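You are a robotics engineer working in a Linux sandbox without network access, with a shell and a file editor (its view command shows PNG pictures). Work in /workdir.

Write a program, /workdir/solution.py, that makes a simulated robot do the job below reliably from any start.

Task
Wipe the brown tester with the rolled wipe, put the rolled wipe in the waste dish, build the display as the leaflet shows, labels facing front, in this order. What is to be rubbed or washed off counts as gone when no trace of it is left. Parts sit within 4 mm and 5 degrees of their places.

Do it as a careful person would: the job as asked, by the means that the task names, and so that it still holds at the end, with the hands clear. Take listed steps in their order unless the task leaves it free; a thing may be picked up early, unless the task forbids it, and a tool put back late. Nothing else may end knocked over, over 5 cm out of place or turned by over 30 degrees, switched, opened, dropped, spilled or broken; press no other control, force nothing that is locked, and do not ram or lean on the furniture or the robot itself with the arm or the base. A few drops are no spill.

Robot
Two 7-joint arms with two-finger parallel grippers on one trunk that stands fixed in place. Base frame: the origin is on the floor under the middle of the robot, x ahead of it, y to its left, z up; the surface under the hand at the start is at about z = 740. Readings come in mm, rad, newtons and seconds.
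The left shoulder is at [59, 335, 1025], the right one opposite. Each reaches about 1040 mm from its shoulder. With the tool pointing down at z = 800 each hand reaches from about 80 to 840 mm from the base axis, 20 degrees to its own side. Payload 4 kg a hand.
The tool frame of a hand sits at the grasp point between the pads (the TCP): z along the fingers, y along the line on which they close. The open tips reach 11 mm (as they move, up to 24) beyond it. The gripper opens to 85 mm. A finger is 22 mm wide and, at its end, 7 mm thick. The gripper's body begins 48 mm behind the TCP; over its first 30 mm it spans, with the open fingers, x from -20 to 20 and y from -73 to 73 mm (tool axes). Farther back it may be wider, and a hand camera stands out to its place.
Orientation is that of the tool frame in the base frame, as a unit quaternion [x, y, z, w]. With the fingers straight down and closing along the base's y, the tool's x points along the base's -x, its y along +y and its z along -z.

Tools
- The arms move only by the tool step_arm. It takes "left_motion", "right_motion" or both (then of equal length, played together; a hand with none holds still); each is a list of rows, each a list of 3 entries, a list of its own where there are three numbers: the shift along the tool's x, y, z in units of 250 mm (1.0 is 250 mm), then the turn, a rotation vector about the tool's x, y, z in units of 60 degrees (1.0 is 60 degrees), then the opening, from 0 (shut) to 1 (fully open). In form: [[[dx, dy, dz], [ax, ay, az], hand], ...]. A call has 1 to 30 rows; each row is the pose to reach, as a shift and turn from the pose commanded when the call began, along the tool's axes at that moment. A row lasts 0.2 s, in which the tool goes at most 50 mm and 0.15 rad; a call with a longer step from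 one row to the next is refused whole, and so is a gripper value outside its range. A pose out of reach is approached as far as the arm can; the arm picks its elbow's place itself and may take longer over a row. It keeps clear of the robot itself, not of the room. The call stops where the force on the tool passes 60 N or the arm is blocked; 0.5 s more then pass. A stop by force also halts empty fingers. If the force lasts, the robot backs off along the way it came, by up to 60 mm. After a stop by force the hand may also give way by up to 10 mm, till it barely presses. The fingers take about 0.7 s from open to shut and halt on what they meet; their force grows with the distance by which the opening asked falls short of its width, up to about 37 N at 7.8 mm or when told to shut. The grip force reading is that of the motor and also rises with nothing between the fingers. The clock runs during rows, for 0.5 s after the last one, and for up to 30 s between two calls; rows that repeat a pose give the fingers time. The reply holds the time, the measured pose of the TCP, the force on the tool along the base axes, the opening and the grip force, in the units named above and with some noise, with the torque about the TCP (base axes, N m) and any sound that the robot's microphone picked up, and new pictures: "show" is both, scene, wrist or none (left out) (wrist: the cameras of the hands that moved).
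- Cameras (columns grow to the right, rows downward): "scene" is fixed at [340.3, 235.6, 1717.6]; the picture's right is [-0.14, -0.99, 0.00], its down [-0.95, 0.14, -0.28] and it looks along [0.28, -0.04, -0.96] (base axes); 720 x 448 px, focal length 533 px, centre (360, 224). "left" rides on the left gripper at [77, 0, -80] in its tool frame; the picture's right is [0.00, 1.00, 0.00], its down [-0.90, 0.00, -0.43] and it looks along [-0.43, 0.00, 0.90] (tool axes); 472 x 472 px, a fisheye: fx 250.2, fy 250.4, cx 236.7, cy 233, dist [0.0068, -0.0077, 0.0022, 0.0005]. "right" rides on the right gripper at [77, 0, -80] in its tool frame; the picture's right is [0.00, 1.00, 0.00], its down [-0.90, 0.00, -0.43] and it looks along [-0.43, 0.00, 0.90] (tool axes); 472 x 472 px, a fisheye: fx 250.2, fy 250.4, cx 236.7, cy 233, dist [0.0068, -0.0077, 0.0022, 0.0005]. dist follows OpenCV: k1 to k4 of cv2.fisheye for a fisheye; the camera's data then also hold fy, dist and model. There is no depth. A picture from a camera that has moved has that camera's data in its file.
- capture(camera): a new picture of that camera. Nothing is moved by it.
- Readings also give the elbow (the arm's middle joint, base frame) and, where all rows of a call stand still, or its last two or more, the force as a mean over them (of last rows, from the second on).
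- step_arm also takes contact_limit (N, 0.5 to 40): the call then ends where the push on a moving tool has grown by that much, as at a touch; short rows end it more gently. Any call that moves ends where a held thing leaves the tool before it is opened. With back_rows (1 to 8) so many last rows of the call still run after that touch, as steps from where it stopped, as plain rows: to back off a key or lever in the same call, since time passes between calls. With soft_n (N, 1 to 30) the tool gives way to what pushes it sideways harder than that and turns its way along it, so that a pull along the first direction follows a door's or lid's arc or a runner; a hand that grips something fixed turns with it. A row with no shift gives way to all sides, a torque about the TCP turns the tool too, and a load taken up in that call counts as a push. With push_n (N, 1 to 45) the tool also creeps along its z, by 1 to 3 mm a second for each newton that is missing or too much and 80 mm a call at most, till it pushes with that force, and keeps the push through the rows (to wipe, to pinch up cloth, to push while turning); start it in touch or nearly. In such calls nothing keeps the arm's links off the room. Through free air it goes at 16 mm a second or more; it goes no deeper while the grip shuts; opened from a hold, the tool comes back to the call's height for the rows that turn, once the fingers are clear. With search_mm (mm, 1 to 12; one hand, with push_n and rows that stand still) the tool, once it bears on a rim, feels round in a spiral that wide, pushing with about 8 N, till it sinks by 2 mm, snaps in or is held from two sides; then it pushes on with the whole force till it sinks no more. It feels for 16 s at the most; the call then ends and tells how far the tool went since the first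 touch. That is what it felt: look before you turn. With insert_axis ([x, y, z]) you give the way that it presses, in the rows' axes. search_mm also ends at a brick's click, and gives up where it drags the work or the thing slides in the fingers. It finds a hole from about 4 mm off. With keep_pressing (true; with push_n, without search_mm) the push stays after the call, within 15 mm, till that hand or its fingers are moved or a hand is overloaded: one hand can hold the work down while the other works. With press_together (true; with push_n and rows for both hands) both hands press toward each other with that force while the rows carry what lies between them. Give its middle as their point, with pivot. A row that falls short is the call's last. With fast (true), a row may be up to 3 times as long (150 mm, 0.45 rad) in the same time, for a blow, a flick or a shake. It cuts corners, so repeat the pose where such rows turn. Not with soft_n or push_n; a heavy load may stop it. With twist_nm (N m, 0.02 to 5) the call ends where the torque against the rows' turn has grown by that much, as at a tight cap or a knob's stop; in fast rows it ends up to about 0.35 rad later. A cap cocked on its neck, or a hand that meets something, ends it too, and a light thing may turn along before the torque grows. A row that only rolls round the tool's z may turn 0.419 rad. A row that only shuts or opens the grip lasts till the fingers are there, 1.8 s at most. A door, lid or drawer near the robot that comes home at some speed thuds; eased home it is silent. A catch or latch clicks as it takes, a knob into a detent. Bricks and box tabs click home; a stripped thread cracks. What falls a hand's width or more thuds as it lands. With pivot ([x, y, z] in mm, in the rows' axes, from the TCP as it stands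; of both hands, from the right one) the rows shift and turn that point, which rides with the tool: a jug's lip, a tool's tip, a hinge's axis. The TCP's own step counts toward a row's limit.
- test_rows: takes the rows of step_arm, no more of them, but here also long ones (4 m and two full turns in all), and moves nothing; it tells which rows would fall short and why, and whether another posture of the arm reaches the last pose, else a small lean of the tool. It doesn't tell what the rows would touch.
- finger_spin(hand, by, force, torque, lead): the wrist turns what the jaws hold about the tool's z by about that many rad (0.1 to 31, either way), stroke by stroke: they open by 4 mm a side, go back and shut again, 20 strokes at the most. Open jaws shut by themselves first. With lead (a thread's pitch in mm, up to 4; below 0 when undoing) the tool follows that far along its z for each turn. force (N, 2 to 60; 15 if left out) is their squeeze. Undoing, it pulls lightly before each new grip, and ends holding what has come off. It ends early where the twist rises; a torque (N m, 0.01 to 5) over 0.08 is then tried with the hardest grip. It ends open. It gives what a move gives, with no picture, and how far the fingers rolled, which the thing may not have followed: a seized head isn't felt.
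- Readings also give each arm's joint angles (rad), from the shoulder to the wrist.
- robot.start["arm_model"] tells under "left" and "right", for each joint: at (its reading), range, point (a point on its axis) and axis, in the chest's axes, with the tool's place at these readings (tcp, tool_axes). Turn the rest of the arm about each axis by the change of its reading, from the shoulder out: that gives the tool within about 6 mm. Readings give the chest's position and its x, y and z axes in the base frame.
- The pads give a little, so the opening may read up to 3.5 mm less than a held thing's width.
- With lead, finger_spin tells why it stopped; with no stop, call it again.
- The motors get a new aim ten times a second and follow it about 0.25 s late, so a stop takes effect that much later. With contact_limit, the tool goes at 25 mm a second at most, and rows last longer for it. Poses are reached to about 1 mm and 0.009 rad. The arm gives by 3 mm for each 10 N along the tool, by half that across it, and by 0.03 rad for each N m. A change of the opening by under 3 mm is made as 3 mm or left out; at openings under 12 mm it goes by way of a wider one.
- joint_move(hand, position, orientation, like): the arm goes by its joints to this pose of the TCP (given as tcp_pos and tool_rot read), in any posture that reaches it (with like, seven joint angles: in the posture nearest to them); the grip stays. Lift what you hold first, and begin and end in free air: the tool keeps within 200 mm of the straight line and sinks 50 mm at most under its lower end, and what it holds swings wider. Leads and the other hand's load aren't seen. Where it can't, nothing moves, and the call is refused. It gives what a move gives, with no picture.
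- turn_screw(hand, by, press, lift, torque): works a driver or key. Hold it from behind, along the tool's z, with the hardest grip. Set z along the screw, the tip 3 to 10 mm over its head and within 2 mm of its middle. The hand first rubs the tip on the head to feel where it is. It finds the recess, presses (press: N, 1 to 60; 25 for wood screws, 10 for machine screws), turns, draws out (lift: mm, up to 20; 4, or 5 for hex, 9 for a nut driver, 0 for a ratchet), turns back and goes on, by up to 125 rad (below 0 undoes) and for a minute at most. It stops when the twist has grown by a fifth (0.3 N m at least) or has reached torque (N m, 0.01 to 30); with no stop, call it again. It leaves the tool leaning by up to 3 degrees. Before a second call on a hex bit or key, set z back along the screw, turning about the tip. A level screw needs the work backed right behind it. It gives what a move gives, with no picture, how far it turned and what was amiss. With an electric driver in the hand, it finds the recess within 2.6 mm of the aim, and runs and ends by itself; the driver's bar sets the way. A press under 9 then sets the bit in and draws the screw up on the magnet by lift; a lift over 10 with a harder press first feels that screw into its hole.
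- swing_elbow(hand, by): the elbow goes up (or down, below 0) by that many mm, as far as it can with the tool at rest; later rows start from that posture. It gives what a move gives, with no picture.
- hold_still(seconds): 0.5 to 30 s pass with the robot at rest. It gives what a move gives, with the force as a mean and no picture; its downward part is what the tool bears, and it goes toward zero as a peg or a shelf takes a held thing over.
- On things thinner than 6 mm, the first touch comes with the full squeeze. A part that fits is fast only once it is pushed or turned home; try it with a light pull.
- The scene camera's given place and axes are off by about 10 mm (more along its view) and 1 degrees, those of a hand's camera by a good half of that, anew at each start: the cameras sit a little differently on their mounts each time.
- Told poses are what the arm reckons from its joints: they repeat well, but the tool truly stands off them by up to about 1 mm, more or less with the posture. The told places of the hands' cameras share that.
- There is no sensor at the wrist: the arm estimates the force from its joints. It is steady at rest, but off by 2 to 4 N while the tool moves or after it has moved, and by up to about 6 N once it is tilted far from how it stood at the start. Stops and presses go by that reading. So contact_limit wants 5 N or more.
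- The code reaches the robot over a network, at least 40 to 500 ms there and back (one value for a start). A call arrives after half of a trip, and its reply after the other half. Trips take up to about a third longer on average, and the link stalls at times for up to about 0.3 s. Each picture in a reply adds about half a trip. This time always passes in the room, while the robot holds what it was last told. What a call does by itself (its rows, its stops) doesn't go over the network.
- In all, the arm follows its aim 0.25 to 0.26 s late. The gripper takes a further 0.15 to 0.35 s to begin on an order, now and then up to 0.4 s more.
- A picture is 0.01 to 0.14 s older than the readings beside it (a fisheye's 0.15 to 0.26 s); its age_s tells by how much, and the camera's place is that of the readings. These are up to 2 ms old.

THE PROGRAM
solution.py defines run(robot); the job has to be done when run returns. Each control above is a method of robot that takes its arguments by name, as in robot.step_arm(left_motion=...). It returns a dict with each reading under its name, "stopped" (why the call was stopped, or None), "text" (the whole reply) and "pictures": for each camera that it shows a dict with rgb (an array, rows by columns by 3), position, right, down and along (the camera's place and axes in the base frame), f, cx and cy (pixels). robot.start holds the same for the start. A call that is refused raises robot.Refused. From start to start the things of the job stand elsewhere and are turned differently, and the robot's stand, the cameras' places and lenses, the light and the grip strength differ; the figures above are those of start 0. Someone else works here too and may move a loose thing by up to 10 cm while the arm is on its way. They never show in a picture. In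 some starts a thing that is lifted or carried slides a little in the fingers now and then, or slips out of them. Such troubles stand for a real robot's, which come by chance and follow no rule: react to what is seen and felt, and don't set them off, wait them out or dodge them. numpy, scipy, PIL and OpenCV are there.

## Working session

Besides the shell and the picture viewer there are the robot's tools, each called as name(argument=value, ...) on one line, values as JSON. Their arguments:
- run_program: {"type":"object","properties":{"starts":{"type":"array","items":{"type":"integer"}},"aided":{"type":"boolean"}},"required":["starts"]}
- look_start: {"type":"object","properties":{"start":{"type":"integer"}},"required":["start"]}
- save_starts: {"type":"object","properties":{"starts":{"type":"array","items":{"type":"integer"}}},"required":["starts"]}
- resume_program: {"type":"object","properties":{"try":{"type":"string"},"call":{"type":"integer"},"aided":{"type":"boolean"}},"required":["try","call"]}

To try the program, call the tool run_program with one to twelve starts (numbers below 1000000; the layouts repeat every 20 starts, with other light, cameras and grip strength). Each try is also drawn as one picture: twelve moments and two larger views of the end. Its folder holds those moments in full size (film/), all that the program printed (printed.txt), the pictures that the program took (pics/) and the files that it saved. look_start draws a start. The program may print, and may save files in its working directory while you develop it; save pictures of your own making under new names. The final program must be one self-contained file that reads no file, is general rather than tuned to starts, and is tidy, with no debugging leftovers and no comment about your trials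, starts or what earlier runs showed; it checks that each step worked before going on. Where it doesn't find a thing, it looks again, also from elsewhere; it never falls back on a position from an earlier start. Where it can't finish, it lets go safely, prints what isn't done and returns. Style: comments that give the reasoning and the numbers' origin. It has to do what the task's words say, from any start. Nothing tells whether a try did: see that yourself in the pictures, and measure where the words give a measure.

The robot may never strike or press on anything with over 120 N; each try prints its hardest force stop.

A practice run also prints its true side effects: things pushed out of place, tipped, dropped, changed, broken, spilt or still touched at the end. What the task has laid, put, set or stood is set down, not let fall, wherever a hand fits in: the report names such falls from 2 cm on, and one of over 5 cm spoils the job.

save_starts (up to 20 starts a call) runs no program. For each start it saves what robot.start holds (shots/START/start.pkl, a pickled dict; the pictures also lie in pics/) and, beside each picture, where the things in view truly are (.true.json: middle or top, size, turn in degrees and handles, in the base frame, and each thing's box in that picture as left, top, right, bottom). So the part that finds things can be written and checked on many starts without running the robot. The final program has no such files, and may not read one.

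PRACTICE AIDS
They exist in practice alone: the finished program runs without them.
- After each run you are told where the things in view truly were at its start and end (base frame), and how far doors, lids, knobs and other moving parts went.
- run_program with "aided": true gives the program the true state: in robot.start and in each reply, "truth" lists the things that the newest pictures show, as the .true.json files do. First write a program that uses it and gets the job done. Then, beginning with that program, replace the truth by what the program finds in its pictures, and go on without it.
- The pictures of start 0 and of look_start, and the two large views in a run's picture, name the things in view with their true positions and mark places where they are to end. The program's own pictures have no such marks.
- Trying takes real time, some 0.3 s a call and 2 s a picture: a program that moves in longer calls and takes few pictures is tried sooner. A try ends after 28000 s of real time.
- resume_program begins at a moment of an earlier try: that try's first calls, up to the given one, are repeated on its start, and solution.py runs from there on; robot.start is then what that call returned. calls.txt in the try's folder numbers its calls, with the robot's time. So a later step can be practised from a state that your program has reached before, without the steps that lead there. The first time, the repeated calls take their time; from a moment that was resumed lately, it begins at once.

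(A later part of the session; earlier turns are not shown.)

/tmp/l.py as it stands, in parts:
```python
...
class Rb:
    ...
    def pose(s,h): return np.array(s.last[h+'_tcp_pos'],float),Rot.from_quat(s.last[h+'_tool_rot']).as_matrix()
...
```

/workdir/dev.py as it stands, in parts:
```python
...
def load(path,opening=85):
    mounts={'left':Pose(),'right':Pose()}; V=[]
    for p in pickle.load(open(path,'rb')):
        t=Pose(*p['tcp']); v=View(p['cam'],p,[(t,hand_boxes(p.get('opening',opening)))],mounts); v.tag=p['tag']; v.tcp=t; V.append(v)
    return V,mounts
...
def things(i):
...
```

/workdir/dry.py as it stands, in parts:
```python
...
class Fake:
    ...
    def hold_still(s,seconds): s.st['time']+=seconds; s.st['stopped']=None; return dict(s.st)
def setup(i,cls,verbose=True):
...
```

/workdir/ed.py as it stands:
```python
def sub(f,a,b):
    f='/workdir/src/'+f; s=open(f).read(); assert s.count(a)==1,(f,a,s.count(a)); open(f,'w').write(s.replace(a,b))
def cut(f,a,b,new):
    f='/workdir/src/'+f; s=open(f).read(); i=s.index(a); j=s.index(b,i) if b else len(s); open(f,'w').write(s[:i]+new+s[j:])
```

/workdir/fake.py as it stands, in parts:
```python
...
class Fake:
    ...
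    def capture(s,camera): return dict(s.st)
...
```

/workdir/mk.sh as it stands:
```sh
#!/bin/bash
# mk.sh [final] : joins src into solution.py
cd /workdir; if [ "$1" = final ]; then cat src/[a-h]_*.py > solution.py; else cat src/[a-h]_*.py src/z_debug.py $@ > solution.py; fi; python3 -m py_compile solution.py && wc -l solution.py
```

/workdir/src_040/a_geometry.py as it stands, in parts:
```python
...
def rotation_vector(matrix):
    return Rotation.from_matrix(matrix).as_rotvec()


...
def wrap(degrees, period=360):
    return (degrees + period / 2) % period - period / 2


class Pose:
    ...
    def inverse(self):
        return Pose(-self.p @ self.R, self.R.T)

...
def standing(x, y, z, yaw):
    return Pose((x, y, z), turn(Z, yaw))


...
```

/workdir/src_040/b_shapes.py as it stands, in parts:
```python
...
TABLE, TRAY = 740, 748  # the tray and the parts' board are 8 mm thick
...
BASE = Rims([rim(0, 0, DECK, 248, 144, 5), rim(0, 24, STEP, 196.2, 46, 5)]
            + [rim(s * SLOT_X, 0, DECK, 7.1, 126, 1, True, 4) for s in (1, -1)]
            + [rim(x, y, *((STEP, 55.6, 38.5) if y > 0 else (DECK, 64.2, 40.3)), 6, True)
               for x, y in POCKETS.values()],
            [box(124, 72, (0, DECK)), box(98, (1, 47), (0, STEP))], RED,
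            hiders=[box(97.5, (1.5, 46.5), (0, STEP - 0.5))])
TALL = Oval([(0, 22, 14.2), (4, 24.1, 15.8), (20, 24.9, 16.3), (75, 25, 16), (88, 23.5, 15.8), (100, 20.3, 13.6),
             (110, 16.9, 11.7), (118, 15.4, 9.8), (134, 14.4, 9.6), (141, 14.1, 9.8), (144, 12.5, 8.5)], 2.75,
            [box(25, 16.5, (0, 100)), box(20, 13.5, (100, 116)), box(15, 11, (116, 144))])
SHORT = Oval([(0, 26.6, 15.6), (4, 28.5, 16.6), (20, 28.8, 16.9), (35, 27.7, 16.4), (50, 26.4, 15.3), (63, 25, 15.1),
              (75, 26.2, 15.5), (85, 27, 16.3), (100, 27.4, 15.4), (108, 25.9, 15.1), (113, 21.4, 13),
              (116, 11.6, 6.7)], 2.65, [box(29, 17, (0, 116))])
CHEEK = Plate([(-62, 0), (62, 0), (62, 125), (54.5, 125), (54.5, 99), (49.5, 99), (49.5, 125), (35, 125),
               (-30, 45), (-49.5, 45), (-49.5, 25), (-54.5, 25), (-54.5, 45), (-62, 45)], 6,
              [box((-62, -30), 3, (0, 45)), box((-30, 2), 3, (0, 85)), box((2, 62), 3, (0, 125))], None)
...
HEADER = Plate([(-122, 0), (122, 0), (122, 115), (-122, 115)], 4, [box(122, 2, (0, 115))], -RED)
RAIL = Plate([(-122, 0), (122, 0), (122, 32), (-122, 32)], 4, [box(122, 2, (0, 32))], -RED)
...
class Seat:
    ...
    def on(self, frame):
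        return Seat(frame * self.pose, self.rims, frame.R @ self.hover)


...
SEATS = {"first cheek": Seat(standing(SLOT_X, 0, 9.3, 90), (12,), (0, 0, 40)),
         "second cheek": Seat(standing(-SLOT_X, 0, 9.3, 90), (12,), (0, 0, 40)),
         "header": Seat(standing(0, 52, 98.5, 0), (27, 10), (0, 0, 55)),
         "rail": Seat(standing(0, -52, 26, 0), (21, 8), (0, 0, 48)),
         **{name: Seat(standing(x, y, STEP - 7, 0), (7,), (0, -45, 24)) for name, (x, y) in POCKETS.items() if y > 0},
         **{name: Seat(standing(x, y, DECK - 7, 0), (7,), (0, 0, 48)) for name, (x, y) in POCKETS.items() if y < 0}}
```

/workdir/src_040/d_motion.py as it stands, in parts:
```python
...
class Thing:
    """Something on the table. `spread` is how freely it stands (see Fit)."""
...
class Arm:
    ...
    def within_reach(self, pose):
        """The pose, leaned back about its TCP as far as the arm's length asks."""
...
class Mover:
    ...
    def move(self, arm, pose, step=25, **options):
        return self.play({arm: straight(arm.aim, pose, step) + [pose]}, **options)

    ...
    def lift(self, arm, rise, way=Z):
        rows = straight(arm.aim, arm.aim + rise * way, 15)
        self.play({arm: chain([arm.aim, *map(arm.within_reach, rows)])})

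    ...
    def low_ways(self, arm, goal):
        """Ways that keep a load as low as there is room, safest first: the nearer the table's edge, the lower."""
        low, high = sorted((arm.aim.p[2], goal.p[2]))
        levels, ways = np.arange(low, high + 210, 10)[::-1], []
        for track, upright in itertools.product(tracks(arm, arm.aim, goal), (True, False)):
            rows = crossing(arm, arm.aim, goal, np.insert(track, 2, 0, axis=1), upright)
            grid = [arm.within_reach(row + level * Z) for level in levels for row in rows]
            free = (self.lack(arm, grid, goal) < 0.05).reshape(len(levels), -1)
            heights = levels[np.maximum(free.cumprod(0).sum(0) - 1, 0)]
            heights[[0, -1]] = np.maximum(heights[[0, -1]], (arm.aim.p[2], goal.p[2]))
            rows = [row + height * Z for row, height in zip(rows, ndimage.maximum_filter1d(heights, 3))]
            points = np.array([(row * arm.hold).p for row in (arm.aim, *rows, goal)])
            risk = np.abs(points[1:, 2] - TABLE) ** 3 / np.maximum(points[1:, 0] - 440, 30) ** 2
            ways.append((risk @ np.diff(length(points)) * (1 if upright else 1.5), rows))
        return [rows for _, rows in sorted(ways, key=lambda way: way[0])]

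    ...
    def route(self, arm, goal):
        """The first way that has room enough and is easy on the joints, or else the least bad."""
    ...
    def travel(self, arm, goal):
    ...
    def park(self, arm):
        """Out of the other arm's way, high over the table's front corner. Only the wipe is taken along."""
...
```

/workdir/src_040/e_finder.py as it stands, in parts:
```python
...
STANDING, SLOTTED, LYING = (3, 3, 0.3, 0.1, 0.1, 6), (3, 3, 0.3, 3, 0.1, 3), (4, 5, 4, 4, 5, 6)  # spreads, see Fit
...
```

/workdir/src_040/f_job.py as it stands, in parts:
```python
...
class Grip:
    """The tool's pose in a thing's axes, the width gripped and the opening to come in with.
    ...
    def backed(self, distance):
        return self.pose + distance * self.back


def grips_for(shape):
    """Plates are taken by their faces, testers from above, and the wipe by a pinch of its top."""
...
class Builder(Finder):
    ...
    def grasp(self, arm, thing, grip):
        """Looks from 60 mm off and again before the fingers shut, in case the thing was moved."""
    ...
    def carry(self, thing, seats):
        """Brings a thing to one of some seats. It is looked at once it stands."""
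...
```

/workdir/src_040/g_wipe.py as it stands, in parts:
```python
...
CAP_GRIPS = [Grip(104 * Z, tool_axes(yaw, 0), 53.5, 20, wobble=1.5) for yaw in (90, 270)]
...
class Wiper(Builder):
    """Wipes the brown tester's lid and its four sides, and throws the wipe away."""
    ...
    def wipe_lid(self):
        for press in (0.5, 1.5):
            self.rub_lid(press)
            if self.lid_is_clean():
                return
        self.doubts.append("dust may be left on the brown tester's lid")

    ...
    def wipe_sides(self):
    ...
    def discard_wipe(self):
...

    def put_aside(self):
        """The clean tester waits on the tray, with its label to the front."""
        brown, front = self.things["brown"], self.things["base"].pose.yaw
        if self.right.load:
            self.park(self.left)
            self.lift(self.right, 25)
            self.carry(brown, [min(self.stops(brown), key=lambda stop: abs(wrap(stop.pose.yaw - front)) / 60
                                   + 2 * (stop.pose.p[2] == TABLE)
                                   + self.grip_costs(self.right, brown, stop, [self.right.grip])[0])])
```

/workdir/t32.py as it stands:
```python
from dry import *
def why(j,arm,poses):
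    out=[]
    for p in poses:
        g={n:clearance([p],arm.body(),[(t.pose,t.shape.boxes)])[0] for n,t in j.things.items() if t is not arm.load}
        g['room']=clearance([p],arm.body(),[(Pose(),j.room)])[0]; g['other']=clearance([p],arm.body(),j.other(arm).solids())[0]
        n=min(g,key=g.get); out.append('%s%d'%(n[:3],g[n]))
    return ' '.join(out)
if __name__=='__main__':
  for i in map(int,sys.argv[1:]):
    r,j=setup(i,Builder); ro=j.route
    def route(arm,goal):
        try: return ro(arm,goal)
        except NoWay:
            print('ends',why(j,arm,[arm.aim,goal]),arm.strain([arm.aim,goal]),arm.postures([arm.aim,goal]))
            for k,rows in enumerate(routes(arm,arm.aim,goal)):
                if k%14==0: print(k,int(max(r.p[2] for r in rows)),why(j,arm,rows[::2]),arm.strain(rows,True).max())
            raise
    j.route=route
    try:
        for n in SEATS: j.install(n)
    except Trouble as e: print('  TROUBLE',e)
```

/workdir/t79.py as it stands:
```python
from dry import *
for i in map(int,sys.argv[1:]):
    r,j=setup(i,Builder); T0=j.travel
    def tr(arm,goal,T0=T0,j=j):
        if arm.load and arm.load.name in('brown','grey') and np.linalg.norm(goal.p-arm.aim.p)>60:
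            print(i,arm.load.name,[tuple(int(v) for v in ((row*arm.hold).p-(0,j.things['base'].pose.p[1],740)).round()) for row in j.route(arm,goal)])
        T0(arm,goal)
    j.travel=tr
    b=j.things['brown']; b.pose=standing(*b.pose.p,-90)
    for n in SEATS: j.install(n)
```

```bash
cd /workdir; cat > src/y_118.txt <<'E'

GZ = 95
def _run0(robot):
    job = Wiper(robot); r = job.right
    base = standing(625, 20, 740, -90); job.things["base"] = Thing("base", BASE, base, STANDING)
    for n in list(SEATS)[:7]:
        sh = {'header':HEADER,'rail':RAIL}.get(n) or (CHEEK if 'cheek' in n else TALL)
        job.things[n] = Thing(n, sh, base * SEATS[n].pose, STANDING)
    job.things["grey"] = Thing("grey", SHORT, standing(640, -348, 748, -88), STANDING)
    b = job.things["brown"] = Thing("brown", SHORT, standing(0, 0, 748, -90), STANDING)
    old = min(grips_for(SHORT), key=lambda g: np.linalg.norm(rotation_vector(r.pose.R.T @ (b.pose * g.pose).R)))
    b.pose = r.pose * old.backed(60).inverse(); print("brown", b.pose.p, b.pose.yaw, b.pose.tilt)
    grip = Grip(GZ * Z, old.pose.R, old.width, 16)
    job.sighted = lambda *a: True
    job.left.opening = 85
    job.grasp(r, b, grip); job.move(r, r.aim + 18 * Z, 18 / 3.5)
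    seat = SEATS["brown"].on(base)
    def show(tag):
        rep = robot.capture(camera="right")
        t = [t for t in (rep.get("truth") or {}).get("things", []) if t["name"] == "brown tester"] if isinstance(rep.get("truth"), dict) else [t for t in rep.get("truth") or [] if t["name"] == "brown tester"]
        print(tag, r.pose.p.round(), round(r.gap, 1), [{k: v for k, v in x.items() if k in ("centre", "yaw", "tilt")} for x in t])
    try:
        job.travel(r, r.within_reach(seat.pose * r.hold.inverse() + seat.hover))
    except Trouble as e: print("TROUBLE", e)
    show("a"); show("b"); robot.hold_still(seconds=1); show("c")
E
./mk.sh src/y_118.txt
```

```text
2246 solution.py
```

resume_program(try="040_start118", call=387, aided=true)

```text
start 118: the program ran to its end; ended at 1063 s after 10 calls; force stops 0; side effects: none; picture: runs/041_start118/film.png
truly, at the start (base frame, mm): rolled wipe middle [534.0, -314.0, 757.0], its own corners [[540.0, -262.0, 764.0], [533.0, -281.0, 762.0], [547.0, -287.0, 749.0], [553.0, -262.0, 752.0]], 11% lying open; brown tester middle [604.0, -190.0, 801.0], turned -105.0 degrees; display dish top [563.0, 336.0, 752.0], turned -87.0 degrees; side cheek middle [708.0, 419.0, 810.0], turned -87.0 degrees; side cheek middle [665.0, 326.0, 810.0], turned -87.0 degrees; header card middle [756.0, 376.0, 805.0], turned -87.0 degrees; front rail middle [615.0, 369.0, 764.0], turned -87.0 degrees; pink tester middle [719.0, -374.0, 816.0], turned -107.0 degrees; teal tester middle [743.0, -205.0, 816.0], turned -86.0 degrees; orange tester middle [711.0, -287.0, 816.0], turned -93.0 degrees; grey tester middle [640.0, -348.0, 801.0], turned -88.0 degrees; brown tester's flip lid middle [603.0, -190.0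, 858.0], turned to -0.0 degrees (shut 0.0, open 150.0); grey tester's flip lid middle [640.0, -348.0, 858.0], turned to -0.0 degrees (shut 0.0, open 150.0); orange tester's flip lid middle [710.0, -287.0, 887.0], turned to -0.0 degrees (shut 0.0, open 150.0); pink tester's flip lid middle [718.0, -373.0, 887.0], turned to -0.0 degrees (shut 0.0, open 150.0); teal tester's flip lid middle [742.0, -206.0, 887.0], turned to -0.0 degrees (shut 0.0, open 150.0)
truly, at the end (base frame, mm): rolled wipe middle [562.0, 330.0, 763.0], its own corners [[561.0, 381.0, 769.0], [558.0, 362.0, 766.0], [544.0, 358.0, 753.0], [573.0, 381.0, 754.0]], 11% lying open; brown tester middle [475.0, -92.0, 756.0], turned -122.0 degrees; display dish top [562.0, 336.0, 752.0], turned -87.0 degrees; side cheek middle [625.0, -88.0, 811.0], turned 0.0 degrees; side cheek middle [626.0, 128.0, 811.0], turned 0.0 degrees; header card middle [678.0, 20.0, 896.0], turned -90.0 degrees; front rail middle [574.0, 20.0, 782.0], turned -90.0 degrees; pink tester middle [648.0, 84.0, 847.0], turned -90.0 degrees; teal tester middle [649.0, 21.0, 847.0], turned -91.0 degrees; orange tester middle [649.0, -43.0, 847.0], turned -90.0 degrees; grey tester middle [640.0, -348.0, 801.0], turned -88.0 degrees; brown tester's flip lid middle [427.0, -62.0, 754.0], turned to -0.0 degrees (shut 0.0, open 150.0); orange tester's flip lid middle [648.0, -43.0, 918.0], turned to -0.0 degrees (shut 0.0, open 150.0); teal tester's flip lid middle [648.0, 21.0, 918.0], turned to -0.0 degrees (shut 0.0, open 150.0); display base middle [625.0, 20.0, 763.0], turned -90.0 degrees; pink tester's flip lid middle [647.0, 84.0, 918.0], turned to -0.0 degrees (shut 0.0, open 150.0)
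truly, parts that move: brown tester's flip lid turns from 0 (shut) to 150 (open) degrees: -0 at the start, -0 to -0 on the way, -0 at the end; grey tester's flip lid turns from 0 (shut) to 150 (open) degrees: -0 at the start, -0 to -0 on the way, -0 at the end; orange tester's flip lid turns from 0 (shut) to 150 (open) degrees: -0 at the start, -0 to -0 on the way, -0 at the end; pink tester's flip lid turns from 0 (shut) to 150 (open) degrees: -0 at the start, -0 to -0 on the way, -0 at the end; teal tester's flip lid turns from 0 (shut) to 150 (open) degrees: -0 at the start, -0 to -0 on the way, -0 at the end
brown [ 601.8 -191.   747.6] -89.78422142105943 0.1459607619511714
TROUBLE the brown is not where it was
a [510. -81. 872.] 0.0 [{'centre': [476.0, -92.0, 756.0], 'yaw': -122.0, 'tilt': 91}]
b [510. -81. 872.] 0.0 [{'centre': [475.0, -92.0, 756.0], 'yaw': -122.0, 'tilt': 91}]
c [510. -81. 872.] 0.0 [{'centre': [475.0, -92.0, 756.0], 'yaw': -122.0, 'tilt': 91}]
```

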